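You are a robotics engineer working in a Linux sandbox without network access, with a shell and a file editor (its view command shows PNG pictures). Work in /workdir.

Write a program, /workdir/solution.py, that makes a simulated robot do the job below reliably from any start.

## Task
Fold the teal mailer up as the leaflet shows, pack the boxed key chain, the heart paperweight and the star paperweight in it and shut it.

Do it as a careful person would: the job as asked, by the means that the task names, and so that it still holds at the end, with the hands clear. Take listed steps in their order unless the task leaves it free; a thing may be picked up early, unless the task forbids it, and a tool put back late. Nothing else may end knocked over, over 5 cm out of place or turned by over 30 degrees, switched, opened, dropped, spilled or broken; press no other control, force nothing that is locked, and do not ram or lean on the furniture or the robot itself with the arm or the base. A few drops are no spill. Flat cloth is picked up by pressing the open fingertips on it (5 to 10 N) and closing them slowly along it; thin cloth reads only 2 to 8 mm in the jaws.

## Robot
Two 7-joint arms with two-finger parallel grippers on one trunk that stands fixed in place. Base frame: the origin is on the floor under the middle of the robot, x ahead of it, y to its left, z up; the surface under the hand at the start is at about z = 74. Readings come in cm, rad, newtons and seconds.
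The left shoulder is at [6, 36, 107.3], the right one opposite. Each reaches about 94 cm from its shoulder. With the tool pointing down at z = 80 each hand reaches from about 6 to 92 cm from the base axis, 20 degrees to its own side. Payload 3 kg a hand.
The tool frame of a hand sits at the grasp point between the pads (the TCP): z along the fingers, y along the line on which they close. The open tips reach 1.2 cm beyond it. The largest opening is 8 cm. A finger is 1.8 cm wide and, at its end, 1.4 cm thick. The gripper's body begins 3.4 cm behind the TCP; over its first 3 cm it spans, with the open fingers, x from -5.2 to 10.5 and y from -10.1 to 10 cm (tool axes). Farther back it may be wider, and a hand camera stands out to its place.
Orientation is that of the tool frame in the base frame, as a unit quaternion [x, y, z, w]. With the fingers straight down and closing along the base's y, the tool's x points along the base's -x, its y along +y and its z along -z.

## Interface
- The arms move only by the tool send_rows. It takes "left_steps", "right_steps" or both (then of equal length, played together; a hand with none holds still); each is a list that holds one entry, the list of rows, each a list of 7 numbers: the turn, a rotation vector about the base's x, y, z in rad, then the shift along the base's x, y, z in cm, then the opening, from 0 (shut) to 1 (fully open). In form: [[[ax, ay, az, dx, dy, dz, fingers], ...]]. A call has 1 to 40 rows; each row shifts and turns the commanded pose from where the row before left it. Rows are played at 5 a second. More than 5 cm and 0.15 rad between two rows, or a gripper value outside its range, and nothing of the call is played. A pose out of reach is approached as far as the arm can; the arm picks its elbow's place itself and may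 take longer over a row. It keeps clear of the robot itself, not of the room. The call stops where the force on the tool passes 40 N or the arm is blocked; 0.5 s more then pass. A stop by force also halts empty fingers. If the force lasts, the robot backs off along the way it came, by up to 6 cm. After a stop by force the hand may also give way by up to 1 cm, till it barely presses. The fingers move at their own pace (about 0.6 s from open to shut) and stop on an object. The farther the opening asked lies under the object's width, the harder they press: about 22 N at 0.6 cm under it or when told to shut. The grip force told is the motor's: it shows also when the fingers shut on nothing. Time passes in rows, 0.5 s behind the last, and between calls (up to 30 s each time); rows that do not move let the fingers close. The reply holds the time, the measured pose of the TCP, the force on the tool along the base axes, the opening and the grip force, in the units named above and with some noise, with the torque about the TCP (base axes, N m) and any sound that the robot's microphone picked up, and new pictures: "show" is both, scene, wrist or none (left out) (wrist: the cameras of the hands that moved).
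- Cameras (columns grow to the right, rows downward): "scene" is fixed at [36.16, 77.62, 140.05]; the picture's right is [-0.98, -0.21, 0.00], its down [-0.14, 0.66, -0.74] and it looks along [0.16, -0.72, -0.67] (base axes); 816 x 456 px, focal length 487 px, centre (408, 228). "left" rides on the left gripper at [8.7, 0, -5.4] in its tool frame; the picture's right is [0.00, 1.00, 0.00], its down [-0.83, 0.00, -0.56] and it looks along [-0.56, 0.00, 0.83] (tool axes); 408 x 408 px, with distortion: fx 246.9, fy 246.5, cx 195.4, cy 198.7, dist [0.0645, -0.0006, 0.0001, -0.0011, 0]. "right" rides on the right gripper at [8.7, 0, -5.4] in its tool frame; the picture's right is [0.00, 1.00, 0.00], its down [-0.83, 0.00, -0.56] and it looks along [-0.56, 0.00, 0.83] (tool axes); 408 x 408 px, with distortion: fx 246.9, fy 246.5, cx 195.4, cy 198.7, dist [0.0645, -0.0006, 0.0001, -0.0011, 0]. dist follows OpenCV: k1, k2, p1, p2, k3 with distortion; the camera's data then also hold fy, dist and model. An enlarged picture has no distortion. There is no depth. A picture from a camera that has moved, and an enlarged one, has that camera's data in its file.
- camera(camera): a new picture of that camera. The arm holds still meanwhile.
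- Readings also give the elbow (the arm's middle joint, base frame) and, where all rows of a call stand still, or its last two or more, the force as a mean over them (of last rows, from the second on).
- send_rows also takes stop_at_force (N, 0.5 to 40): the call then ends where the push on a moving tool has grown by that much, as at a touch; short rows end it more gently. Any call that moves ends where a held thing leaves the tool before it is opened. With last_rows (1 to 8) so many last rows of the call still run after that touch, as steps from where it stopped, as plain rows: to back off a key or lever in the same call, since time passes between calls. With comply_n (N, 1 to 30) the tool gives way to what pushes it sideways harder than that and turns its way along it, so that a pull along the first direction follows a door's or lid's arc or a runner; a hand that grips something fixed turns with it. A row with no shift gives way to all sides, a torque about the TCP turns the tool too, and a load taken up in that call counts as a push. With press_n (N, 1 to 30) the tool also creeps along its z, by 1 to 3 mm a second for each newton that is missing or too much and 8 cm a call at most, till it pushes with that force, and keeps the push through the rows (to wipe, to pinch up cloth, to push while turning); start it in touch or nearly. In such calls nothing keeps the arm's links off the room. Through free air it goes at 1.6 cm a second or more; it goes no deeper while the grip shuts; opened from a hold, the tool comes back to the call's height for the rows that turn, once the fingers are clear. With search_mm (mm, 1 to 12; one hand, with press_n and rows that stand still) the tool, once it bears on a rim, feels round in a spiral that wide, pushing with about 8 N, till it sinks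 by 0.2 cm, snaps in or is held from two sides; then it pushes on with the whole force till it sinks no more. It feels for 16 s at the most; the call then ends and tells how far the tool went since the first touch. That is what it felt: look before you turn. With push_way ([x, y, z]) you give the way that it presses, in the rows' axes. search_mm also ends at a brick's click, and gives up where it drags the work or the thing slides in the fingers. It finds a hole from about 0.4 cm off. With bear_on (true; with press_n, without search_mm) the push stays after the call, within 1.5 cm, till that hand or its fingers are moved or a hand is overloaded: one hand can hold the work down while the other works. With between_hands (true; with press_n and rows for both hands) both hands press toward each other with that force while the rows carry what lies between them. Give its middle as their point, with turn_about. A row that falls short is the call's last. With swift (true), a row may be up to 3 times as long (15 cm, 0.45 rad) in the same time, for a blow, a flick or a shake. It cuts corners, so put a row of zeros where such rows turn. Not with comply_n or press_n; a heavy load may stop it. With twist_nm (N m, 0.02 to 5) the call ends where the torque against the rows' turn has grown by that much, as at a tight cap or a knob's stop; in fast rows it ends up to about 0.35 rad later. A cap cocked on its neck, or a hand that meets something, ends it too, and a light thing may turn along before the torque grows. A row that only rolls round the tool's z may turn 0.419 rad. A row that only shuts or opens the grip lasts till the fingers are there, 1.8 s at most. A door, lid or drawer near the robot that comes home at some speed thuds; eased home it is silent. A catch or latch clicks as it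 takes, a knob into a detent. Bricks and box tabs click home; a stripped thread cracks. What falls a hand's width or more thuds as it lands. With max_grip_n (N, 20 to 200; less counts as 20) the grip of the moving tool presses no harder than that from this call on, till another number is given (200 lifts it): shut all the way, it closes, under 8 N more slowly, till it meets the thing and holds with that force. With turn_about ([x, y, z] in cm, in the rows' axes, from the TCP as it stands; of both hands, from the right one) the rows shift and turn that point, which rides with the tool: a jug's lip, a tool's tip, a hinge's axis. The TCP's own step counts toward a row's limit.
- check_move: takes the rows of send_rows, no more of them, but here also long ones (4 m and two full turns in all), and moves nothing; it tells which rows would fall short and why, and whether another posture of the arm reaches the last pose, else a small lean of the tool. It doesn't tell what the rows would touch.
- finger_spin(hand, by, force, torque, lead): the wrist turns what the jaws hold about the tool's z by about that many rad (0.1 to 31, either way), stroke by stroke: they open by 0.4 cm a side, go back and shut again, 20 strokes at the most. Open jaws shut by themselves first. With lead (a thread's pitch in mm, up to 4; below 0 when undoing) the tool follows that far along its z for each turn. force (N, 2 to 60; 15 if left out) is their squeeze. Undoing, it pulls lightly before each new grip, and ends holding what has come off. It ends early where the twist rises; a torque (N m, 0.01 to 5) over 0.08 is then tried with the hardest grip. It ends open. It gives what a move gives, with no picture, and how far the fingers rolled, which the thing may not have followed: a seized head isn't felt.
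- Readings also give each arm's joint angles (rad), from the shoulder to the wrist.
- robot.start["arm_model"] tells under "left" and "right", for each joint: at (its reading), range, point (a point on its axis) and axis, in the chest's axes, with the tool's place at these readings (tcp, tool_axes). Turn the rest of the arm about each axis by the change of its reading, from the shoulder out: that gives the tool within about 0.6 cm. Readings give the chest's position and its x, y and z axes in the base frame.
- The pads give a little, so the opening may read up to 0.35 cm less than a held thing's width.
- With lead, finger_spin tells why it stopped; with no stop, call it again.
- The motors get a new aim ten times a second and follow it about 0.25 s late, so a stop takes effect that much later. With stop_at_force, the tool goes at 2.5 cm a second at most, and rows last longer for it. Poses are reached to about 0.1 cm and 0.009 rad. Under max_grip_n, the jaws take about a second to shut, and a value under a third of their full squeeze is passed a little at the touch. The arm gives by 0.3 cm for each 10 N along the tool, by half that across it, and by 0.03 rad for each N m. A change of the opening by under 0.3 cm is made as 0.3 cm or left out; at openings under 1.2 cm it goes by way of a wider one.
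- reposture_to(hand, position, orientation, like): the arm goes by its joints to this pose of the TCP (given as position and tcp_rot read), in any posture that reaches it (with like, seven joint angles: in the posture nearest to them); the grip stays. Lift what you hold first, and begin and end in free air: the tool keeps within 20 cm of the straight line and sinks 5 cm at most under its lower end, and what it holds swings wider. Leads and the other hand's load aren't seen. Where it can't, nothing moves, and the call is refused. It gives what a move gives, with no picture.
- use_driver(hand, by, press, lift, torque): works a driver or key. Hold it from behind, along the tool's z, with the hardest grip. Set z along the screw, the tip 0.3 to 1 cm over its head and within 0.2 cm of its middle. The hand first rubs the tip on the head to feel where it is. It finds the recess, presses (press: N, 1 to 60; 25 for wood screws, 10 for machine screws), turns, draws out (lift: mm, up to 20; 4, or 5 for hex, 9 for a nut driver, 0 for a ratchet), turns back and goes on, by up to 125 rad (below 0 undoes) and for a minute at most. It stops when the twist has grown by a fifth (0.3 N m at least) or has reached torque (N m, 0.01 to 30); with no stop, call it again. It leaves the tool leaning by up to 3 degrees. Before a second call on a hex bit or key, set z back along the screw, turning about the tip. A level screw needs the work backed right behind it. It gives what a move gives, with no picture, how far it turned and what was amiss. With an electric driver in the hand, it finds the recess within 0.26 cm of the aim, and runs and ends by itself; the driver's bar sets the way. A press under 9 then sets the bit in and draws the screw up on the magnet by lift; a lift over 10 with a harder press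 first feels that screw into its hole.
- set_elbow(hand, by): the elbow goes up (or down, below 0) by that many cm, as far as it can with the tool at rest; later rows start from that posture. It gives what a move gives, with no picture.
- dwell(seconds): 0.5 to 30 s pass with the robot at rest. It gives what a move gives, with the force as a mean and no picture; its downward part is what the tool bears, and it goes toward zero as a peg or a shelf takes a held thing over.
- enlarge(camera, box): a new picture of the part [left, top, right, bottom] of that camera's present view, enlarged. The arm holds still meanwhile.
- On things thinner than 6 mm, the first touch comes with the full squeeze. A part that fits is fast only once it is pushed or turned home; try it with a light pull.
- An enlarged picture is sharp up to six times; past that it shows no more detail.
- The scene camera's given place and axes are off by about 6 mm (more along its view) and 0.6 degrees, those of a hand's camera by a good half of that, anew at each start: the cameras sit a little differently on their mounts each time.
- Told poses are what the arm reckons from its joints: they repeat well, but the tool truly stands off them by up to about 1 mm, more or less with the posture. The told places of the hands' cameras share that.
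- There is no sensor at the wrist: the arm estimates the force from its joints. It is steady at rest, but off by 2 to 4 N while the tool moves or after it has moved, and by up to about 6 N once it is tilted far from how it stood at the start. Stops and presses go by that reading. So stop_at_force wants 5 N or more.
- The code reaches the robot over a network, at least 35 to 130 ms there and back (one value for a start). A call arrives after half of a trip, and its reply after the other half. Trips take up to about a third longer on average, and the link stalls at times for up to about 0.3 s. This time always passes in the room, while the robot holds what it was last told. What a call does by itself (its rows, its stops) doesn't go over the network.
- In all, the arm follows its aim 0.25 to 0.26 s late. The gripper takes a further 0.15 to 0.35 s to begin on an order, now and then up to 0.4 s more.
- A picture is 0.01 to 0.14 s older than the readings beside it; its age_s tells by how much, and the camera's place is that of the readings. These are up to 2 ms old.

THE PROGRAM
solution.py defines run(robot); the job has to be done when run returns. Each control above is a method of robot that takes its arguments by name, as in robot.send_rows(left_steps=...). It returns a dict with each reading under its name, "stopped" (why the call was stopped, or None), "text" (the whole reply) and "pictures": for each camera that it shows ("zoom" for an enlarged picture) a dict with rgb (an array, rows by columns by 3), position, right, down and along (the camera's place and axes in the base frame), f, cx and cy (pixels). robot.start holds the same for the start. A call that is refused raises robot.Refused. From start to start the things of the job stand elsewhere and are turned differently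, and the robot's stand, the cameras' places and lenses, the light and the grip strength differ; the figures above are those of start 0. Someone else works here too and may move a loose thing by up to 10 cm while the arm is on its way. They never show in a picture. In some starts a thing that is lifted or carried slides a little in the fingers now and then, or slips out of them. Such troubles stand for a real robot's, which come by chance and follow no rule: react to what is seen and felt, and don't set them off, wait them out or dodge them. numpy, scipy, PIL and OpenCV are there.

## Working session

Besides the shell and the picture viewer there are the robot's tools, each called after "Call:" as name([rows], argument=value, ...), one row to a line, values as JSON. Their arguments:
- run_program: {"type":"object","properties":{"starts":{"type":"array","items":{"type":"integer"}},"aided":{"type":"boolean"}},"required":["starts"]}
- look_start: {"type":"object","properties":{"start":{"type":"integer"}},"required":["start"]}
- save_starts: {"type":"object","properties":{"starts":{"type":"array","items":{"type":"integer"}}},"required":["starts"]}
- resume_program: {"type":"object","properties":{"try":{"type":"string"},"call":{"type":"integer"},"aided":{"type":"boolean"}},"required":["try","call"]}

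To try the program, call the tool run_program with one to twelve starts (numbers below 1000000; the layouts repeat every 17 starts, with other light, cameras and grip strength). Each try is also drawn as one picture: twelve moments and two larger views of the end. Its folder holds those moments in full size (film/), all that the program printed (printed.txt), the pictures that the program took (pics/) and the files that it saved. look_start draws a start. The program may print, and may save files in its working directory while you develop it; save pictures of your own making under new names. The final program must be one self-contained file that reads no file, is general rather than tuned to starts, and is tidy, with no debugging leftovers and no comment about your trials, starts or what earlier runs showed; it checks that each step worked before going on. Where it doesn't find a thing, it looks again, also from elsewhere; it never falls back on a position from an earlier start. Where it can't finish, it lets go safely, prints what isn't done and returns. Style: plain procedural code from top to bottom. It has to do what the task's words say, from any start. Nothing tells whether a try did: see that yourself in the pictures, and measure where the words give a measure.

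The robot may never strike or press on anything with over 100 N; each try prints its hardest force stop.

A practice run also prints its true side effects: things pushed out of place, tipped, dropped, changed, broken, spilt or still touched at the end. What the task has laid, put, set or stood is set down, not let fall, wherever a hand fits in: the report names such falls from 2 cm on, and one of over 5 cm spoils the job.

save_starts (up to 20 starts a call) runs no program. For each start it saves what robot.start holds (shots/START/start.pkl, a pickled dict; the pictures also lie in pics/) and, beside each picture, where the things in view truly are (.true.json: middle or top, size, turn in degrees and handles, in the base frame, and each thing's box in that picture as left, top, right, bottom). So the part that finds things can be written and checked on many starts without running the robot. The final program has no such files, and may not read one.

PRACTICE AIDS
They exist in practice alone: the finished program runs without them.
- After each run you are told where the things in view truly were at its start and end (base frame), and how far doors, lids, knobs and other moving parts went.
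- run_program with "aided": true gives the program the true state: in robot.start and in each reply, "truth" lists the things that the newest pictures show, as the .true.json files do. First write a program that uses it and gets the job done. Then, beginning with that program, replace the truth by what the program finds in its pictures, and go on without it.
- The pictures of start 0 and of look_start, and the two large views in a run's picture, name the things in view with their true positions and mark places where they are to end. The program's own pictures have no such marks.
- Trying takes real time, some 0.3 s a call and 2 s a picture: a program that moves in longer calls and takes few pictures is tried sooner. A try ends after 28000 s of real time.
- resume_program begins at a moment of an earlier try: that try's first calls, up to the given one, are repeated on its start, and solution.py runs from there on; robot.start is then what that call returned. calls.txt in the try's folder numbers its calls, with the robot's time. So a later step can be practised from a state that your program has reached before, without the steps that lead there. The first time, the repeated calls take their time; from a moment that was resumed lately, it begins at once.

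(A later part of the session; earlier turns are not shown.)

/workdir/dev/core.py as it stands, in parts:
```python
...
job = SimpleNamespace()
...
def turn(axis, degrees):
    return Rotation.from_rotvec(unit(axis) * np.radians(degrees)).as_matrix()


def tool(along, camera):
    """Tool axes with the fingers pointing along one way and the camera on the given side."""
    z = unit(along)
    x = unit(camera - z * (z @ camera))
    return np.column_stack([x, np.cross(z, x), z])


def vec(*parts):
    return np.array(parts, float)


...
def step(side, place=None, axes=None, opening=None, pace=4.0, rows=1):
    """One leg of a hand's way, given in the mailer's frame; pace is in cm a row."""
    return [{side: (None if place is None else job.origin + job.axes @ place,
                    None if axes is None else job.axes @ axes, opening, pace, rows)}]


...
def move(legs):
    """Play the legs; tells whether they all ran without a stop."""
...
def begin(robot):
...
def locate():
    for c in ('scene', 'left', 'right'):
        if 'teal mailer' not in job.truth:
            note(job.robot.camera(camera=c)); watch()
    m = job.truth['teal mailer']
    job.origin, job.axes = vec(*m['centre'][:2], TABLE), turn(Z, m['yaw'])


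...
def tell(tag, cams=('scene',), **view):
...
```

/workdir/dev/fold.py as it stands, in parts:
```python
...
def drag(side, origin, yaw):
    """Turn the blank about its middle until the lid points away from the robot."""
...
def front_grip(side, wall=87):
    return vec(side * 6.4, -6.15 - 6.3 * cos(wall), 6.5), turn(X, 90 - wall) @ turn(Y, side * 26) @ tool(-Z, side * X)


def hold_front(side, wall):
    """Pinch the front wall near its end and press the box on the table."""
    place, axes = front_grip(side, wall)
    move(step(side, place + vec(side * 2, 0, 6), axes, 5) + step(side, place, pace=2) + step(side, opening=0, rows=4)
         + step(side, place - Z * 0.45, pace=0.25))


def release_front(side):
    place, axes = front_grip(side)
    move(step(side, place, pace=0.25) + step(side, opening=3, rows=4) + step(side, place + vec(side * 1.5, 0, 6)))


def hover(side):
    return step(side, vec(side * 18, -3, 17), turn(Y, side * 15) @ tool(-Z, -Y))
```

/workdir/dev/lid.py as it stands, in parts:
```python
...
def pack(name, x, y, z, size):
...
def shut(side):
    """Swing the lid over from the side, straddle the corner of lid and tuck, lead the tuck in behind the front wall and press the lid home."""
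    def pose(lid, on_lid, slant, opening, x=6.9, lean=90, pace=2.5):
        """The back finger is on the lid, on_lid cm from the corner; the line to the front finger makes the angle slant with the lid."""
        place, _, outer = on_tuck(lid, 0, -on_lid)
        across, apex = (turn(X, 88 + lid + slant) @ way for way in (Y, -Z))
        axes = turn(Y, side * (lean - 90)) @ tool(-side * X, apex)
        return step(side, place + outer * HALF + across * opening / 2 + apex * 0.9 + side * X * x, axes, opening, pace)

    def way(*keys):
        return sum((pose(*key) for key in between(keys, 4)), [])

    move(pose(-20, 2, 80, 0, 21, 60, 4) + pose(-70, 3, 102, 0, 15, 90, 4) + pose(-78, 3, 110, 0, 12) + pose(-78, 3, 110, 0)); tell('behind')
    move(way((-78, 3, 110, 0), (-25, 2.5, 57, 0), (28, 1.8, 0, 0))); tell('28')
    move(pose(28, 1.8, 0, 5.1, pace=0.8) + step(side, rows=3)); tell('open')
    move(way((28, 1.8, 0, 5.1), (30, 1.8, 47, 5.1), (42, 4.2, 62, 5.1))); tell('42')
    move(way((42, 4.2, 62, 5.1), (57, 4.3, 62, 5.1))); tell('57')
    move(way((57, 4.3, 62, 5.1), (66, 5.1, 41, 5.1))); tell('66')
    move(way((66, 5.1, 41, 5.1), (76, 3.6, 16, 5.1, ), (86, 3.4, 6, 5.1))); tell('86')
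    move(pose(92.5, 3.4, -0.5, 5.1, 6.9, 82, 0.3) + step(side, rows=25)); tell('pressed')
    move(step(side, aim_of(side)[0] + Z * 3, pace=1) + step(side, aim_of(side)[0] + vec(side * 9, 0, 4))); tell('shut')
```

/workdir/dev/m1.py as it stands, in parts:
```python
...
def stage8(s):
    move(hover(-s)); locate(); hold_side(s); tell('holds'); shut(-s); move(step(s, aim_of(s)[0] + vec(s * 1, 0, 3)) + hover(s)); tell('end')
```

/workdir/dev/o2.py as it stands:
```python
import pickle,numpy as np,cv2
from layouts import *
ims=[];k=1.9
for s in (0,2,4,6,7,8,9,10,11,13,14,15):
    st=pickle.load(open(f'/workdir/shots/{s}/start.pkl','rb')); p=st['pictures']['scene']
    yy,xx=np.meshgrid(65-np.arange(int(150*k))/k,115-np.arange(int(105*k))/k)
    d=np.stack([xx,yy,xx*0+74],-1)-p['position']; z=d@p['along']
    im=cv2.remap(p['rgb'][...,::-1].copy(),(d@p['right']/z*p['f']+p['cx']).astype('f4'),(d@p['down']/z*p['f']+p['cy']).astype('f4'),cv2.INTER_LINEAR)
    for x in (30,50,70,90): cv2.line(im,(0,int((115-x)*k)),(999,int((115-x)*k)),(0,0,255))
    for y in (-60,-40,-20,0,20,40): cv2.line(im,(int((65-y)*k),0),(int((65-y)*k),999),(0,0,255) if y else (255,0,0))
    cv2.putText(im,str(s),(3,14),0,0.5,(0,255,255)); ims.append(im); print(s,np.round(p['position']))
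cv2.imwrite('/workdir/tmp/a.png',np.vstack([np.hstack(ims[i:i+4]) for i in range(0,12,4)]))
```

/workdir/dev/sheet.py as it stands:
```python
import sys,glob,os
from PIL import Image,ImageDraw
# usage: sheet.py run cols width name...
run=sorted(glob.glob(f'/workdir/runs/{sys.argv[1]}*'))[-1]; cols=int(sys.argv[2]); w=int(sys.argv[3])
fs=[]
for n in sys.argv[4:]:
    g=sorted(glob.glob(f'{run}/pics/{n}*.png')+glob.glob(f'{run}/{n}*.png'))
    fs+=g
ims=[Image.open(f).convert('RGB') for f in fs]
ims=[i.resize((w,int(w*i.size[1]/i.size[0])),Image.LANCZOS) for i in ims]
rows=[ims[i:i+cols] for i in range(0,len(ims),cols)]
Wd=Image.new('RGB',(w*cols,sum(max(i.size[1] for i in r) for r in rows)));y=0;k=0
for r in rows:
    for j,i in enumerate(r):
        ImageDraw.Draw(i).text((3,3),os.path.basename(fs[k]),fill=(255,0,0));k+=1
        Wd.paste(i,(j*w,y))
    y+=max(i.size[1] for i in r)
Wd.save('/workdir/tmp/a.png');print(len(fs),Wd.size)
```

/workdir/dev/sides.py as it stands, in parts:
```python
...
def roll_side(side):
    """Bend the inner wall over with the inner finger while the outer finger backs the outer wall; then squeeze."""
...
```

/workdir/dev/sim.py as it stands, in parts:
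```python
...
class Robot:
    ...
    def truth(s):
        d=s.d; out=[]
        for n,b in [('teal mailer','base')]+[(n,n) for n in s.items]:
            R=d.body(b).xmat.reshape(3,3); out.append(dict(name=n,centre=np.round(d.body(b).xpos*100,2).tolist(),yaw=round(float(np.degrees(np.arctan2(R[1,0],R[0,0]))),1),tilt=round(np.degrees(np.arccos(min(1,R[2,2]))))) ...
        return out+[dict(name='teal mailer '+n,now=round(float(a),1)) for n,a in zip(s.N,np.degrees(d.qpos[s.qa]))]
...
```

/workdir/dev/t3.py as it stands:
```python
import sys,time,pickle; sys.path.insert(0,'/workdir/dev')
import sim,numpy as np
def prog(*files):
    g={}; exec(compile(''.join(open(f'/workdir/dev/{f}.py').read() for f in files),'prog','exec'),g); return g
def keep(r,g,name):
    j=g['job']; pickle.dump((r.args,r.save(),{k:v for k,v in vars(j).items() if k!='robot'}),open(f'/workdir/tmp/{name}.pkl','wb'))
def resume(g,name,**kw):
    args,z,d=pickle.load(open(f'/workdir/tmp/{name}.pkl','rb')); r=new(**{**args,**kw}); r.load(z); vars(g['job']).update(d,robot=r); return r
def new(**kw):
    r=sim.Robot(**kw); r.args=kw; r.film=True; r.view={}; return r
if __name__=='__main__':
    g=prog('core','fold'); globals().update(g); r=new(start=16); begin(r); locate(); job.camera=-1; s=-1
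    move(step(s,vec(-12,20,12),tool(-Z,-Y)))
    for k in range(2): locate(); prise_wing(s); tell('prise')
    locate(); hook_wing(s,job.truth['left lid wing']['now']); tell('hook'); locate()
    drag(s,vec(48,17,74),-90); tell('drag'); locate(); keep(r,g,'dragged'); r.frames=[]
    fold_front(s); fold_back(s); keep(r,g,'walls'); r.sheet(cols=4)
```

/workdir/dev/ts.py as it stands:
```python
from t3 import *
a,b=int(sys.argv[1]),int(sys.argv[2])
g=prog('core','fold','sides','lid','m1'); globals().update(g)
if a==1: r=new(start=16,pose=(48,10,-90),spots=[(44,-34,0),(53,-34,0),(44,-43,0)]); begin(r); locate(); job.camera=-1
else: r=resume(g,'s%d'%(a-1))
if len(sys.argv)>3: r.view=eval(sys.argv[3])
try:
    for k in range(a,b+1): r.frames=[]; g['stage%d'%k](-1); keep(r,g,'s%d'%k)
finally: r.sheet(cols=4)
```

```bash
cd /workdir/dev; python - <<'E'
s=open('lid.py').read()
s=s.replace("move(pose(-20, 2, 80, 0, 21, 60, 4) + pose(-70, 3, 102, 0, 15, 90, 4) + pose(-78, 3, 110, 0, 12) + pose(-78, 3, 110, 0)); tell('behind')","move(pose(-20, 2, 90, 0, 21, 60, 4) + pose(-66, 3, 133, 0, 15, 90, 4) + pose(-74, 3, 141, 0, 12) + pose(-74, 3, 141, 0)); tell('behind')")
s=s.replace("way((-78, 3, 110, 0), (-25, 2.5, 57, 0), (28, 1.8, 0, 0))","way((-74, 3, 141, 0), (-25, 2.5, 70, 0), (28, 1.8, 0, 0))")
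open('lid.py','w').write(s)
E
python ts.py 8 8 "dict(eye=(-25,-50,35),at=(0,4,9))"
cat > m6.py <<'E'


def run(robot):
    begin(robot); locate(); job.camera = -1; s = -1
    try:
        roll_side(1)
        for stage in (stage4, stage5, stage6, stage7, stage8):
            stage(s)
    except Failed as e:
        print('failed', e)
E
cat core.py fold.py sides.py lid.py m1.py m6.py > ../solution.py; ls ../runs | tail -3; tail -3 ../runs/045*/calls.txt | cut -c1-200
```

```text
#121 330 holds: d 0.0,0.0,0.1 0/0 |  | L 0,0,8 w7.00 R 0,0,0 w5.99 
#122 336 behind: d -0.8,1.3,0.1 10/0 | B90 lid-58 | L -1,-0,7 w6.99 R 2,1,1 w-0.33 
#123 338 28: d -0.9,1.4,0.1 11/0 | B84 lid-53 lw89 rw94 | L 0,-0,7 w6.98 R 0,0,0 w-0.32 
#124 340 open: d -0.9,1.4,0.1 11/0 |  | L 0,-0,7 w6.99 R 0,0,0 w5.10 
#125 343 42: d -0.9,1.4,0.1 11/0 | rw92 | L 0,-0,7 w6.99 R 0,0,0 w5.10 
#126 344 57: d -0.9,1.4,0.1 11/0 |  | L 0,-0,7 w7.00 R 0,0,0 w5.10 
#127 346 66: d -0.9,1.4,0.1 11/0 | lw88 | L 0,-0,7 w7.00 R 0,0,0 w5.10 
#128 348 86: d -0.9,1.4,0.1 11/0 |  | L 0,-0,7 w7.00 R 0,0,0 w5.10 
#129 354 pressed: d -0.9,1.4,0.1 11/0 | lid-55 rw89 | L 0,-0,7 w7.00 R 0,0,0 w5.10 
#130 356 shut: d -0.9,1.4,0.1 11/0 |  | L 0,-0,7 w7.00 R 0,0,0 w5.10 
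#131 360 end: d -0.9,1.4,0.1 11/0 |  | L 0,0,0 w7.00 R 0,0,0 w5.10 
043_start16
044_start16
045_start16
162 215.7 s camera
163 217.9 s send_rows
164 218.0 s camera
```

```bash
cd /workdir/dev; python - <<'E'
s=open('lid.py').read()
s=s.replace("move(pose(-20, 2, 90, 0, 21, 60, 4) + pose(-66, 3, 133, 0, 15, 90, 4) + pose(-74, 3, 141, 0, 12) + pose(-74, 3, 141, 0)); tell('behind')","move(pose(-20, 3, 112, 0, 22, 50, 4) + pose(-75, 3, 167, 0, 16, 80, 4) + pose(-92, 3, 184, 0, 13, 82) + pose(-92, 3, 184, 0, 6.9, 82)); tell('behind')")
s=s.replace("way((-74, 3, 141, 0), (-25, 2.5, 70, 0), (28, 1.8, 0, 0))","pose(-70, 3, 162, 0) + way((-70, 3, 162, 0), (-25, 2.5, 80, 0), (28, 1.8, 0, 0))")
open('lid.py','w').write(s)
E
python ts.py 8 8 "dict(eye=(-25,-50,35),at=(0,4,9))"
cat core.py fold.py sides.py lid.py m1.py m6.py > ../solution.py
```

```text
#121 330 holds: d 0.0,0.0,0.1 0/0 |  | L 0,0,8 w7.00 R 0,0,0 w5.99 
#122 335 behind: d 0.0,0.0,0.1 0/0 |  | L 0,-0,8 w7.00 R 0,0,0 w-0.32 
#123 339 28: d 0.0,0.0,0.1 0/0 | B90 lid24 | L 0,-0,8 w7.00 R 0,1,0 w-0.32 R.shank>lid:1
#124 341 open: d 0.0,0.0,0.1 0/0 |  | L 0,-0,8 w7.00 R 0,0,0 w5.10 R.shank>lid:2
#125 344 42: d 0.0,-0.1,0.1 -1/0 | B84 lid48 tuck110 | L 1,1,8 w7.01 R -0,-1,1 w5.12 R.shank>lid:1
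#126 345 57: d 0.0,-0.1,0.1 -1/0 | lid63 | L 1,1,8 w7.01 R -0,-2,1 w5.13 
#127 346 66: d 0.0,-0.1,0.1 -1/0 | lid71 tuck106 | L 1,0,8 w7.01 R -0,-3,2 w5.17 
#128 349 86: d 0.0,-0.1,0.1 -1/0 | F84 B90 lid83 tuck94 | L 1,0,8 w7.00 R 0,1,1 w5.12 R.shank>lid:2
#129 355 pressed: d 0.0,-0.1,0.1 -1/0 | lid91 tuck88 | L 1,0,8 w7.00 R -1,0,3 w5.10 
#130 357 shut: d 0.0,-0.1,0.1 -1/0 |  | L 1,0,8 w7.00 R 0,0,0 w5.10 
#131 360 end: d 0.0,-0.1,0.1 -1/0 | lw88 | L 0,0,0 w7.00 R 0,0,0 w5.10 
```

Call:
resume_program(try="045_start16", call=164, aided=true)

```text
start 16: the program crashed; ended at 328 s after 54 calls; force stops 0; side effects: none; picture: runs/046_start16/film.png
truly, at the start (base frame, cm): teal mailer middle [47.7, 18.1, 74.1], turned -97.0 degrees; boxed key chain middle [43.9, -17.2, 74.8], turned -28.0 degrees; teal mailer inside top [48.1, 18.1, 74.3], turned -97.0 degrees; heart paperweight middle [59.8, -3.9, 74.8], turned 58.0 degrees; star paperweight middle [68.2, -5.8, 74.8], turned -126.0 degrees; teal mailer left back ear middle [58.7, 29.2, 74.1], turned to 0.0 degrees (shut 90.0, open 0.0); teal mailer back wall middle [57.4, 17.0, 74.1], turned to -0.0 degrees (shut 90.0, open 0.0); teal mailer left lid wing middle [68.3, 27.2, 74.1], turned to 0.0 degrees (shut 90.0, open 0.0); teal mailer left outer wall middle [49.2, 31.5, 74.1], turned to 0.0 degrees (shut 90.0, open 0.0); teal mailer lid middle [67.0, 15.8, 74.1], turned to -0.0 degrees (shut 90.0, open 0.0); teal mailer left wall top middle [49.7, 35.5, 74.1], turned to 0.0 degrees (shut 90.0, open 0.0); teal mailer left inner wall middle [50.2, 39.4, 74.1], turned to 0.0 degrees (shut 90.0, open 0.0); teal mailer tuck flap middle [76.2, 14.7, 74.1], turned to -0.0 degrees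 (shut 90.0, open 0.0); teal mailer left front ear middle [39.5, 31.4, 74.1], turned to -0.0 degrees (shut 90.0, open 0.0); teal mailer right back ear middle [55.8, 4.8, 74.1], turned to 0.0 degrees (shut 90.0, open 0.0); teal mailer right lid wing middle [65.6, 4.5, 74.1], turned to 0.0 degrees (shut 90.0, open 0.0)
truly, at the end (base frame, cm): teal mailer middle [48.2, 17.1, 74.1], turned -92.0 degrees; boxed key chain middle [43.9, -17.2, 74.8], turned -28.0 degrees; teal mailer inside top [48.6, 17.1, 74.3], turned -92.0 degrees; heart paperweight middle [59.7, -2.8, 74.8], turned 56.0 degrees; teal mailer right wall top middle [47.8, 7.6, 81.5], turned to 83.9 degrees (shut 90.0, open 0.0); teal mailer left wall top middle [48.6, 26.6, 81.5], turned to 86.5 degrees (shut 90.0, open 0.0); teal mailer right outer wall middle [47.8, 7.2, 77.8], turned to 89.6 degrees (shut 90.0, open 0.0); teal mailer right front ear middle [44.4, 7.7, 77.7], turned to 89.5 degrees (shut 90.0, open 0.0); teal mailer left front ear middle [45.1, 26.7, 77.7], turned to 89.5 degrees (shut 90.0, open 0.0); teal mailer left outer wall middle [48.6, 26.9, 77.8], turned to 89.6 degrees (shut 90.0, open 0.0); teal mailer right inner wall middle [47.8, 7.9, 77.9], turned to 95.5 degrees (shut 90.0, open 0.0); teal mailer left inner wall middle [48.6, 26.2, 77.9], turned to 92.9 degrees (shut 90.0, open 0.0); teal mailer right lid wing middle [57.6, 8.2, 87.0], turned to 95.0 degrees (shut 90.0, open 0.0); teal mailer left lid wing middle [58.3, 25.2, 87.0], turned to 93.5 degrees (shut 90.0, open 0.0); teal mailer right back ear middle [51.2, 7.4, 77.7], turned to 89.6 degrees (shut 90.0, open 0.0); teal mailer left back ear middle [52.0, 26.4, 77.7], turned to 89.6 degrees (shut 90.0, open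 0.0)
truly, parts that move: teal mailer left back ear turns from 90 (shut) to 0 (open) degrees: 0 at the start, 0 to 89.7 on the way, 89.6 at the end; teal mailer back wall turns from 90 (shut) to 0 (open) degrees: -0 at the start, -0 to 91.1 on the way, 89.3 at the end; teal mailer left lid wing turns from 90 (shut) to 0 (open) degrees: 0 at the start, 0 to 101.5 on the way, 93.5 at the end; teal mailer left outer wall turns from 90 (shut) to 0 (open) degrees: 0 at the start, 0 to 89.8 on the way, 89.6 at the end; teal mailer lid turns from 90 (shut) to 0 (open) degrees: -0 at the start, -81.5 to -0 on the way, -56.1 at the end; teal mailer left wall top turns from 90 (shut) to 0 (open) degrees: 0 at the start, 0 to 88.8 on the way, 86.5 at the end; teal mailer left inner wall turns from 90 (shut) to 0 (open) degrees: 0 at the start, 0 to 102.3 on the way, 92.9 at the end; teal mailer tuck flap turns from 90 (shut) to 0 (open) degrees: -0 at the start, -0 to 115.1 on the way, 63.8 at the end
0,0.0,0.2 0/0 | rt88 ro84 ri12 | L 0,-1,14 w0.29 R 0,2,4 w3.29 
#6 226 240: d 0.0,0.0,0.1 0/0 | ro90 rbe97 ri35 | L 0,-1,14 w0.29 R 4,-0,5 w3.35 
#8 227 down: d 0.0,0.0,0.1 0/0 | rbe93 ri48 | L 1,-1,14 w0.29 R 3,1,5 w3.33 
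#10 230 w 0.9: d 0.0,0.0,0.1 0/0 | rbe90 ri105 | L -1,-2,13 w0.29 R 2,0,5 w0.94 
    heard: click, click
#12 232 pressed: d -0.0,0.1,0.1 0/0 | ri99 | L -2,-0,12 w0.29 R 8,-5,23 w0.92 
#14 236 off: d 0.0,0.0,0.3 0/1 | ri95 | L -1,-1,9 w0.29 R 1,1,-1 w2.52 
#17 243 wing pinched: d 0.0,0.0,0.2 0/0 | rt84 rw7 lid-50 | L -1,0,9 w0.29 R -1,-1,0 w0.25 
#19 248 wing 98: d -0.0,0.1,0.2 0/0 | B90 rw91 | L -1,-1,9 w0.29 R 3,2,1 w0.25 
#21 251 wing free: d 0.0,0.0,0.3 0/1 | rw47 lid-52 | L -2,-2,9 w0.29 R -0,0,-1 w2.95 
#23 255 wing 100: d -0.1,0.1,0.2 1/1 | rw105 | L 0,0,9 w0.29 R 2,1,1 w6.46 
#25 261 wing squeezed: d -0.1,0.2,0.3 1/2 | rw166 lid-54 | L -1,-1,8 w0.29 R 1,-1,-1 w1.13 
#27 263 wing done: d -0.1,0.1,0.3 1/1 | rw95 lid-56 | L -2,-2,8 w0.29 R -1,1,-0 w6.01 
#33 283 wing pinched: d 0.1,0.3,0.2 -1/0 | lid-51 | L -0,1,-0 w0.25 R 2,-0,9 w0.29 
#35 287 wing 98: d -0.0,0.2,0.2 0/0 | lw90 | L -2,-1,1 w0.25 R 1,0,8 w0.29 
#37 290 wing free: d -0.0,0.2,0.2 0/0 | lw46 | L -0,-0,-1 w2.95 R 2,-0,9 w0.29 
#39 294 wing 100: d 0.1,0.3,0.2 -1/0 | lw102 lid-56 | L -3,1,1 w6.46 R 0,-0,9 w0.29 
#41 300 wing squeezed: d 0.1,0.3,0.3 -1/1 | F90 lid-52 | L -3,0,1 w1.31 R 1,0,8 w0.29 
#43 302 wing done: d -0.0,0.2,0.2 0/0 | lid-54 | L -0,0,1 w6.01 R 2,-0,8 w0.29 
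#45 307 tuck ready: d -0.0,0.2,0.2 0/0 | lw94 | L 1,-0,1 w7.99 R 1,-1,10 w0.29 
#47 310 tuck pinched: d -0.0,0.2,0.2 0/0 | lid-43 tuck11 | L -1,-2,1 w0.25 R -0,2,8 w0.29 
#49 315 tuck bent: d 0.1,0.2,0.1 0/0 | lid-82 tuck115 | L -0,6,14 w0.36 R 0,2,5 w0.29 
#51 319 tuck free: d -0.0,0.2,0.2 0/0 | lt86 li93 lid-56 tuck64 | L 0,1,0 w2.95 R 1,1,8 w0.29 
Traceback (most recent call last):
  File "solution.py", line 526, in run
    stage(s)
    ~~~~~^^^
  File "solution.py", line 514, in stage7
    pack('boxed key chain', -3.4, 0, 3.4, 5.2); pack('heart paperweight', 3.5, -2.3, 3.4, 4.6); pack('star paperweight', 3.5, 2.6, 3.8, 4.6)
    ~~~~^^^^^^^^^^^^^^^^^^^^^^^^^^^^^^^^^^^^^^
  File "solution.py", line 439, in pack
    t = job.truth[name]
        ~~~~~~~~~^^^^^^
KeyError: 'boxed key chain'
```

```bash
cd /workdir/dev; tail -4 ../runs/046*/calls.txt; cat > m6.py <<'E'


def run(robot):
    begin(robot); locate(); job.camera = -1; s = -1
    for n, c, y in (('boxed key chain', (43.9, -17.2), -28), ('heart paperweight', (59.7, -2.8), 56), ('star paperweight', (68.2, -5.8), -126)):
        job.truth[n] = dict(centre=[*c, 74.8], yaw=y)
    try:
        move(step(s, vec(-22, -3, 20), turn(Y, s * 25) @ tool(-Z, -Y))); release_front(-s); move(hover(-s)); tell('free', ('scene', 'right')); locate()
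        pack('boxed key chain', -3.4, 0, 3.4, 5.2); pack('heart paperweight', 3.5, -2.3, 3.4, 4.6); pack('star paperweight', 3.5, 2.6, 3.8, 4.6)
        move(step(1, vec(2, 5, 24), tool(-Z, -Y))); tell('look', ('right',))
        stage8(s)
    except Failed as e:
        print('failed', e)
E
cat core.py fold.py sides.py lid.py m1.py m6.py > ../solution.py
```

```text
215 319.2 s camera
216 322.2 s send_rows
217 324.9 s send_rows
218 327.8 s send_rows
```

Call:
resume_program(try="046_start16", call=215, aided=true)

```text
start 16: the program ran to its end; ended at 379 s after 28 calls; force stops 0; side effects: mailer right dust is still touched; mailer right inner is still touched; picture: runs/047_start16/film.png
truly, at the start (base frame, cm): teal mailer middle [47.7, 18.1, 74.1], turned -97.0 degrees; boxed key chain middle [43.9, -17.2, 74.8], turned -28.0 degrees; teal mailer inside top [48.1, 18.1, 74.3], turned -97.0 degrees; heart paperweight middle [59.8, -3.9, 74.8], turned 58.0 degrees; star paperweight middle [68.2, -5.8, 74.8], turned -126.0 degrees; teal mailer left back ear middle [58.7, 29.2, 74.1], turned to 0.0 degrees (shut 90.0, open 0.0); teal mailer back wall middle [57.4, 17.0, 74.1], turned to -0.0 degrees (shut 90.0, open 0.0); teal mailer left lid wing middle [68.3, 27.2, 74.1], turned to 0.0 degrees (shut 90.0, open 0.0); teal mailer left outer wall middle [49.2, 31.5, 74.1], turned to 0.0 degrees (shut 90.0, open 0.0); teal mailer lid middle [67.0, 15.8, 74.1], turned to -0.0 degrees (shut 90.0, open 0.0); teal mailer left wall top middle [49.7, 35.5, 74.1], turned to 0.0 degrees (shut 90.0, open 0.0); teal mailer left inner wall middle [50.2, 39.4, 74.1], turned to 0.0 degrees (shut 90.0, open 0.0); teal mailer tuck flap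 middle [76.2, 14.7, 74.1], turned to -0.0 degrees (shut 90.0, open 0.0); teal mailer left front ear middle [39.5, 31.4, 74.1], turned to -0.0 degrees (shut 90.0, open 0.0); teal mailer right back ear middle [55.8, 4.8, 74.1], turned to 0.0 degrees (shut 90.0, open 0.0); teal mailer right lid wing middle [65.6, 4.5, 74.1], turned to 0.0 degrees (shut 90.0, open 0.0)
truly, at the end (base frame, cm): teal mailer middle [28.8, -0.5, 88.5], turned -54.0 degrees; boxed key chain middle [30.9, 6.8, 84.3], turned -54.0 degrees; heart paperweight middle [61.1, -2.7, 74.8], turned 53.0 degrees; star paperweight middle [66.7, -9.6, 74.8], turned -164.0 degrees; teal mailer right lid wing middle [47.2, 0.8, 89.9], turned to 63.5 degrees (shut 90.0, open 0.0); teal mailer right wall top middle [39.2, -3.3, 93.8], turned to 83.9 degrees (shut 90.0, open 0.0); teal mailer right inner wall middle [36.6, -5.3, 92.3], turned to 95.5 degrees (shut 90.0, open 0.0); teal mailer right outer wall middle [36.9, -5.9, 92.4], turned to 89.7 degrees (shut 90.0, open 0.0); teal mailer lid middle [41.5, 7.9, 85.1], turned to -33.9 degrees (shut 90.0, open 0.0); teal mailer back wall middle [34.2, 2.3, 84.6], turned to 89.3 degrees (shut 90.0, open 0.0); teal mailer tuck flap middle [47.6, 12.9, 86.8], turned to 62.8 degrees (shut 90.0, open 0.0); teal mailer left wall top middle [28.2, 11.5, 89.2], turned to 86.1 degrees (shut 90.0, open 0.0); teal mailer front wall middle [28.3, 1.3, 95.4], turned to 89.3 degrees (shut 90.0, open 0.0); teal mailer left outer wall middle [25.6, 9.5, 87.7], turned to 89.6 degrees (shut 90.0, open 0.0); teal mailer left front ear middle [24.1, 8.9, 90.7], turned to 89.5 degrees (shut 90.0, open 0.0)
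truly, parts that move: teal mailer left back ear turns from 90 (shut) to 0 (open) degrees: 0 at the start, 0 to 89.6 on the way, 89.6 at the end; teal mailer back wall turns from 90 (shut) to 0 (open) degrees: -0 at the start, -0 to 91.1 on the way, 89.3 at the end; teal mailer left lid wing turns from 90 (shut) to 0 (open) degrees: 0 at the start, 0 to 163.4 on the way, 90.5 at the end; teal mailer left outer wall turns from 90 (shut) to 0 (open) degrees: 0 at the start, 0 to 89.6 on the way, 89.6 at the end; teal mailer lid turns from 90 (shut) to 0 (open) degrees: -0 at the start, -81.5 to -0 on the way, -33.9 at the end; teal mailer left wall top turns from 90 (shut) to 0 (open) degrees: 0 at the start, 0 to 88.4 on the way, 86.1 at the end; teal mailer left inner wall turns from 90 (shut) to 0 (open) degrees: 0 at the start, 0 to 93 on the way, 93 at the end; teal mailer tuck flap turns from 90 (shut) to 0 (open) degrees: -0 at the start, -0 to 115.1 on the way, 62.8 at the end
#5 328 free: d 0.3,-0.3,0.1 0/0 | rfe90 F89 rt84 ri96 ro90 tuck64 rbe90 B89 rw95 lid-56 lfe90 lt86 lo90 lw94 li93 lbe90 | L 1,0,-0 w2.95 R -1,0,-0 w2.99 
#7 333 gripped: d 0.0,0.0,0.1 0/0 |  | L 1,0,0 w2.95 R 0,1,-0 w5.11 
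#9 338 in: d 0.0,0.0,0.1 0/0 |  | L -1,-0,-1 w2.95 R 0,1,-0 w5.11 
#11 340 packed: d 0.0,0.0,0.1 0/0 |  | L -1,-0,-1 w2.95 R 0,0,-1 w6.32 
[-3.7 -0.   1.1]
#13 349 gripped: d 7.7,7.6,6.1 -31/75 | B86 rw86 lid-11 | L -0,-1,-0 w2.95 R 2,-5,26 w3.42 
#15 353 in: d -4.2,-12.4,6.8 1/76 | B84 rw90 lid-9 | L 1,1,-0 w2.95 R 4,0,9 w2.72 
#17 356 packed: d -1.0,-14.5,10.7 16/78 | B89 lid-28 | L 1,1,-0 w2.95 R 1,-0,-2 w3.91 
[19.9 12.9  0.8]
#19 365 gripped: d 11.8,8.7,7.5 -3/80 | tuck62 rw22 lid-21 | L 1,-1,0 w2.95 R 4,-6,25 w4.37 
#21 369 in: d -4.8,-8.4,6.2 -2/82 | rw102 lid-10 | L 0,-0,-1 w2.95 R 2,-4,12 w0.25 
#23 373 packed: d -0.6,-11.8,10.2 22/78 | rw78 lid-25 lw90 | L -0,0,-1 w2.95 R 1,0,-1 w1.46 
[25.8 19.4  0.8]
#25 375 look: d 1.6,-10.7,22.5 38/78 | rw68 lid-29 | L -1,-0,-0 w2.95 R 0,-0,-2 w1.48 
    left hand out of reach, approached as far as the arm can: row 9 (row 9: joint 4 at its end (1 is at the shoulder); short by 2.0 cm and 0.105 rad)
the left hand fell short [-10.5   0.    8.3] [-20.1  18.4  16.8] [[-0.332, -0.278, 0.11, 3.03, 1.279, 1.203, -0.33], [0.426, 0.133, 0.298, 2.44, 0.37, 0.417, 0.428]]
#28 379 SHORT: d 0.0,0.0,14.5 0/66 | rw64 lid-34 | L 0,0,1 w6.97 R 0,-0,-2 w1.51 
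failed short
```

```bash
cd /workdir/dev; cat > m6.py <<'E'


def run(robot):
    begin(robot); locate(); job.camera = -1; s = -1
    try:
        move(hover(1)); hold_front(1, 88.5); move(step(1, front_grip(1)[0] + Z * 0.1, pace=0.3)); drag(1, vec(48, 10, 74), -90); tell('shifted'); release_front(1)
        move(step(1, vec(8, -2, 24), tool(-Z, -Y))); tell('look', ('scene', 'right',))
        stage8(s); move(step(1, vec(14, -4, 22), tool(-Z, -Y))); tell('look', ('scene', 'right', 'left'))
    except Failed as e:
        print('failed', e)
E
cat core.py fold.py sides.py lid.py m1.py m6.py > ../solution.py
```

```text
(no output)
```

Call:
resume_program(try="047_start16", call=226, aided=true)

```text
start 16: the program ran to its end; ended at 400 s after 36 calls; force stops 0; side effects: none; picture: runs/048_start16/film.png
truly, at the start (base frame, cm): teal mailer middle [47.7, 18.1, 74.1], turned -97.0 degrees; boxed key chain middle [43.9, -17.2, 74.8], turned -28.0 degrees; teal mailer inside top [48.1, 18.1, 74.3], turned -97.0 degrees; heart paperweight middle [59.8, -3.9, 74.8], turned 58.0 degrees; star paperweight middle [68.2, -5.8, 74.8], turned -126.0 degrees; teal mailer left back ear middle [58.7, 29.2, 74.1], turned to 0.0 degrees (shut 90.0, open 0.0); teal mailer back wall middle [57.4, 17.0, 74.1], turned to -0.0 degrees (shut 90.0, open 0.0); teal mailer left lid wing middle [68.3, 27.2, 74.1], turned to 0.0 degrees (shut 90.0, open 0.0); teal mailer left outer wall middle [49.2, 31.5, 74.1], turned to 0.0 degrees (shut 90.0, open 0.0); teal mailer lid middle [67.0, 15.8, 74.1], turned to -0.0 degrees (shut 90.0, open 0.0); teal mailer left wall top middle [49.7, 35.5, 74.1], turned to 0.0 degrees (shut 90.0, open 0.0); teal mailer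 left inner wall middle [50.2, 39.4, 74.1], turned to 0.0 degrees (shut 90.0, open 0.0); teal mailer tuck flap middle [76.2, 14.7, 74.1], turned to -0.0 degrees (shut 90.0, open 0.0); teal mailer left front ear middle [39.5, 31.4, 74.1], turned to -0.0 degrees (shut 90.0, open 0.0); teal mailer right back ear middle [55.8, 4.8, 74.1], turned to 0.0 degrees (shut 90.0, open 0.0); teal mailer right lid wing middle [65.6, 4.5, 74.1], turned to 0.0 degrees (shut 90.0, open 0.0)
truly, at the end (base frame, cm): teal mailer middle [47.7, 10.3, 74.1], turned -90.0 degrees; heart paperweight middle [59.7, -2.8, 74.8], turned 56.0 degrees; star paperweight middle [68.2, -5.8, 74.8], turned -126.0 degrees; teal mailer left wall top middle [47.7, 19.8, 81.5], turned to 87.6 degrees (shut 90.0, open 0.0); teal mailer left outer wall middle [47.7, 20.2, 77.8], turned to 89.6 degrees (shut 90.0, open 0.0); teal mailer left front ear middle [44.3, 19.8, 77.7], turned to 89.5 degrees (shut 90.0, open 0.0); teal mailer left lid wing middle [47.8, 18.8, 78.6], turned to 93.4 degrees (shut 90.0, open 0.0); teal mailer right wall top middle [47.7, 0.8, 81.5], turned to 83.8 degrees (shut 90.0, open 0.0); teal mailer left inner wall middle [47.7, 19.4, 77.9], turned to 91.9 degrees (shut 90.0, open 0.0); teal mailer right lid wing middle [47.8, 1.8, 78.6], turned to 94.2 degrees (shut 90.0, open 0.0); teal mailer right front ear middle [44.3, 0.8, 77.7], turned to 89.6 degrees (shut 90.0, open 0.0); teal mailer right outer wall middle [47.7, 0.5, 77.8], turned to 89.7 degrees (shut 90.0, open 0.0); teal mailer right inner wall middle [47.7, 1.2, 77.9], turned to 95.6 degrees (shut 90.0, open 0.0); teal mailer lid middle [47.7, 10.3, 81.3], turned to 90.1 degrees (shut 90.0, open 0.0); teal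 mailer tuck flap middle [41.8, 10.3, 77.9], turned to 89.5 degrees (shut 90.0, open 0.0); teal mailer front wall middle [41.5, 10.3, 77.8], turned to 89.3 degrees (shut 90.0, open 0.0)
truly, parts that move: teal mailer left back ear turns from 90 (shut) to 0 (open) degrees: 0 at the start, 0 to 0 on the way, 0 at the end; teal mailer back wall turns from 90 (shut) to 0 (open) degrees: -0 at the start, -0 to 91 on the way, 91 at the end; teal mailer left lid wing turns from 90 (shut) to 0 (open) degrees: 0 at the start, 0 to 93.5 on the way, 93.4 at the end; teal mailer left outer wall turns from 90 (shut) to 0 (open) degrees: 0 at the start, 0 to 90.3 on the way, 89.6 at the end; teal mailer lid turns from 90 (shut) to 0 (open) degrees: -0 at the start, -56.1 to 90.1 on the way, 90.1 at the end; teal mailer left wall top turns from 90 (shut) to 0 (open) degrees: 0 at the start, 0 to 87.6 on the way, 87.6 at the end; teal mailer left inner wall turns from 90 (shut) to 0 (open) degrees: 0 at the start, 0 to 92.9 on the way, 91.9 at the end; teal mailer tuck flap turns from 90 (shut) to 0 (open) degrees: -0 at the start, -0 to 116.9 on the way, 89.5 at the end
#5 351 shifted: d -0.1,-0.2,0.3 0/0 | lt86 li93 lo90 F89 B89 lw94 lid-56 rt84 ri96 ro90 rw95 rfe90 | L 1,0,-1 w2.95 R -1,-0,0 w0.29 
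#9 357 look: d -0.1,-0.2,0.1 0/0 | tuck64 | L -0,-0,-0 w2.95 R 0,0,-1 w2.99 
#12 364 holds: d 0.0,0.0,0.1 0/0 |  | L -2,0,10 w6.97 R -0,0,-0 w2.99 
#14 369 behind: d 0.0,0.0,0.1 0/0 |  | L -1,-0,12 w6.97 R -0,1,-0 w0.00 
#16 373 28: d 0.1,-0.2,0.5 -1/2 | B91 lid24 | L 1,1,12 w6.95 R 0,1,1 w0.00 
#18 375 open: d -0.0,-0.2,0.4 -1/2 |  | L 0,-0,12 w6.95 R -0,1,-1 w5.13 
#20 378 42: d -0.2,0.0,0.1 0/0 | lid45 tuck117 | L 1,0,13 w6.95 R 0,-2,3 w5.15 
#22 380 57: d -0.2,0.1,0.1 1/0 | lid56 tuck115 | L -1,0,12 w6.97 R 0,-1,1 w5.15 
#24 382 66: d -0.2,0.1,0.1 1/0 | lid64 tuck110 | L -0,0,12 w6.97 R 1,-3,4 w5.06 
#26 384 86: d -0.2,-0.1,0.1 0/0 | lid82 tuck97 | L 1,-1,12 w6.95 R -1,2,2 w5.02 
#28 391 pressed: d -0.2,-0.1,0.1 0/0 | lid90 tuck90 | L 1,-0,11 w6.95 R 0,1,2 w5.00 
#30 393 shut: d -0.2,-0.1,0.1 0/0 |  | L -0,-1,13 w6.95 R -1,0,-1 w5.00 
#32 396 end: d -0.2,-0.1,0.1 0/0 |  | L 1,-0,1 w6.97 R -1,0,-0 w5.00 
#36 400 look: d -0.2,-0.1,0.1 0/0 | lfe90 | L -0,-1,-1 w6.97 R 0,-0,-1 w5.00
```

```bash
cd /workdir/dev
ls ../runs/048*/pics | tail -8; python sheet.py 048 3 420 $(ls ../runs/048*/pics | grep png | grep -E 'right|left' | sed 's/.png//')
```

```text
302_scene.json
302_scene.png
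304_scene.json
304_scene.png
305_right.json
305_right.png
306_left.json
306_left.png
3 (1260, 420)
```

View /workdir/tmp/a.png

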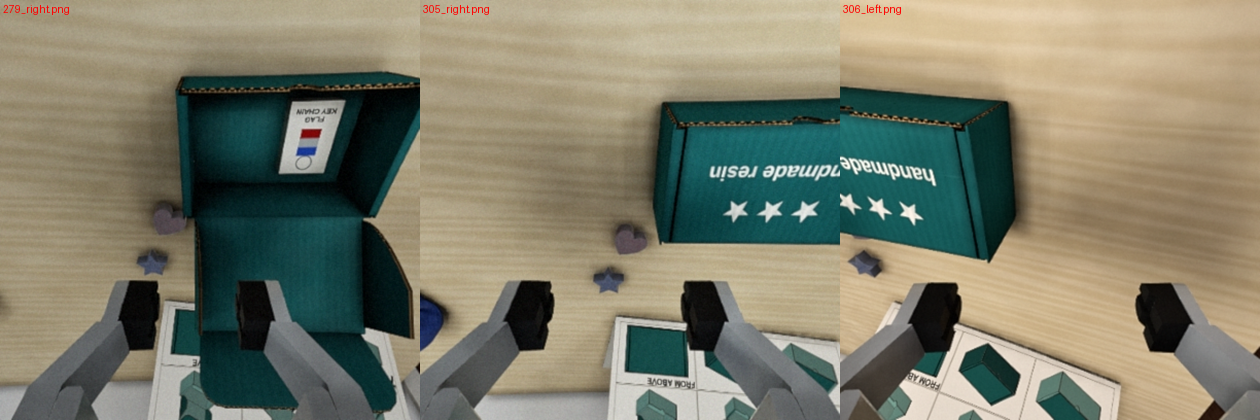

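```bash
cd /workdir/dev; python layouts.py; cp ../tmp/a.png ../tmp/b.png; python o2.py; cat k1.py; grep -rh -A3 check_move ../runs/*/calls.txt | head -3
```

```text
0 [('boxed', [65.7, -10.2]), ('heart', [46.4, -27.0]), ('star ', [42.1, -10.1])]
1 [('boxed', [46.5, -13.8]), ('heart', [61.6, -6.4]), ('star ', [37.0, -19.1]), ('blue ', [76.3, -46.1])]
2 [('boxed', [41.8, -23.1]), ('heart', [60.1, -23.8]), ('star ', [53.1, -36.3])]
3 [('boxed', [39.7, -19.4]), ('heart', [44.6, -5.2]), ('star ', [56.8, -10.5])]
4 [('boxed', [41.4, -21.9]), ('heart', [57.6, -22.0]), ('star ', [64.3, -14.3])]
5 [('boxed', [56.8, -20.0]), ('heart', [41.5, -18.0]), ('star ', [41.9, -26.7])]
6 [('boxed', [41.6, -26.7]), ('heart', [37.4, -42.1]), ('star ', [56.9, -31.2])]
7 [('boxed', [45.6, -6.9]), ('heart', [48.9, -20.6]), ('star ', [57.2, 6.4])]
8 [('boxed', [29.9, 1.9]), ('heart', [47.1, -15.9]), ('star ', [37.9, -9.2]), ('blue ', [71.3, -41.1])]
9 [('boxed', [43.6, -11.7]), ('heart', [42.2, -21.9]), ('star ', [63.8, -19.8])]
10 [('boxed', [68.0, -18.0]), ('heart', [57.0, -9.4]), ('star ', [71.0, -9.0])]
11 [('boxed', [35.8, -18.5]), ('heart', [55.7, -13.5]), ('star ', [60.6, -2.8])]
12 [('boxed', [60.6, -13.5]), ('heart', [48.5, -24.7]), ('star ', [69.5, -8.9])]
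13 [('boxed', [48.9, -24.0]), ('heart', [74.1, -6.3]), ('star ', [53.3, -10.8])]
14 [('boxed', [35.0, -32.3]), ('heart', [55.3, -22.2]), ('star ', [46.9, -18.8]), ('maile', [86.0, 15.7])]
15 [('boxed', [42.8, -20.3]), ('heart', [43.3, -10.3]), ('star ', [60.0, -9.8]), ('maile', [90.1, 21.1])]
16 [('boxed', [43.9, -17.2]), ('heart', [59.8, -3.9]), ('star ', [68.2, -5.8])]
0 [ 36.  78. 140.]
2 [ 36.  51. 156.]
4 [  3.  70. 138.]
6 [ -7. -85. 178.]
7 [-20. 137. 172.]
8 [  6.  61. 164.]
9 [ 16.  65. 151.]
10 [ 48.  84. 146.]
11 [ 28.  88. 138.]
13 [ 20.  74. 150.]
14 [ 41.  81. 136.]
15 [ 23.  82. 134.]
from t3 import *
g=prog('core'); globals().update(g)
st=pickle.load(open('/workdir/shots/16/start.pkl','rb'))
A={s:sim.Arm(st['arm_model'][HAND[s]],np.array(st['chest position'])) for s in HAND}
print(A[1].rng.T, A[1].at, np.round(A[1].P,1),np.round(A[1].A,2))
M=turn(Z,-90)
def reach(s,o,p,R):
    a=A[s]; q=a.at.copy(); p0,R0,_,_=a.fk(q); P=vec(*o,74)+M@p; Rr=M@R; w=Rotation.from_matrix(Rr@R0.T).as_rotvec()
    for t in np.linspace(0,1,25): q,e,er=a.ik(p0+(P-p0)*t,Rotation.from_rotvec(w*t).as_matrix()@R0,q,pull=.02)
    return q,e,er
for s in (-1,1):
  for o in ((38,1),(38,27),(46,1),(46,14),(46,27),(54,1),(54,27)):
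    q,e,er=reach(s,o,vec(s*7.9,6.3,3.3),turn(Y,s*60)@tool(-Z,-s*X)); print(s,o,np.round(q,2),'%.2f %.2f'%(e,er))
```

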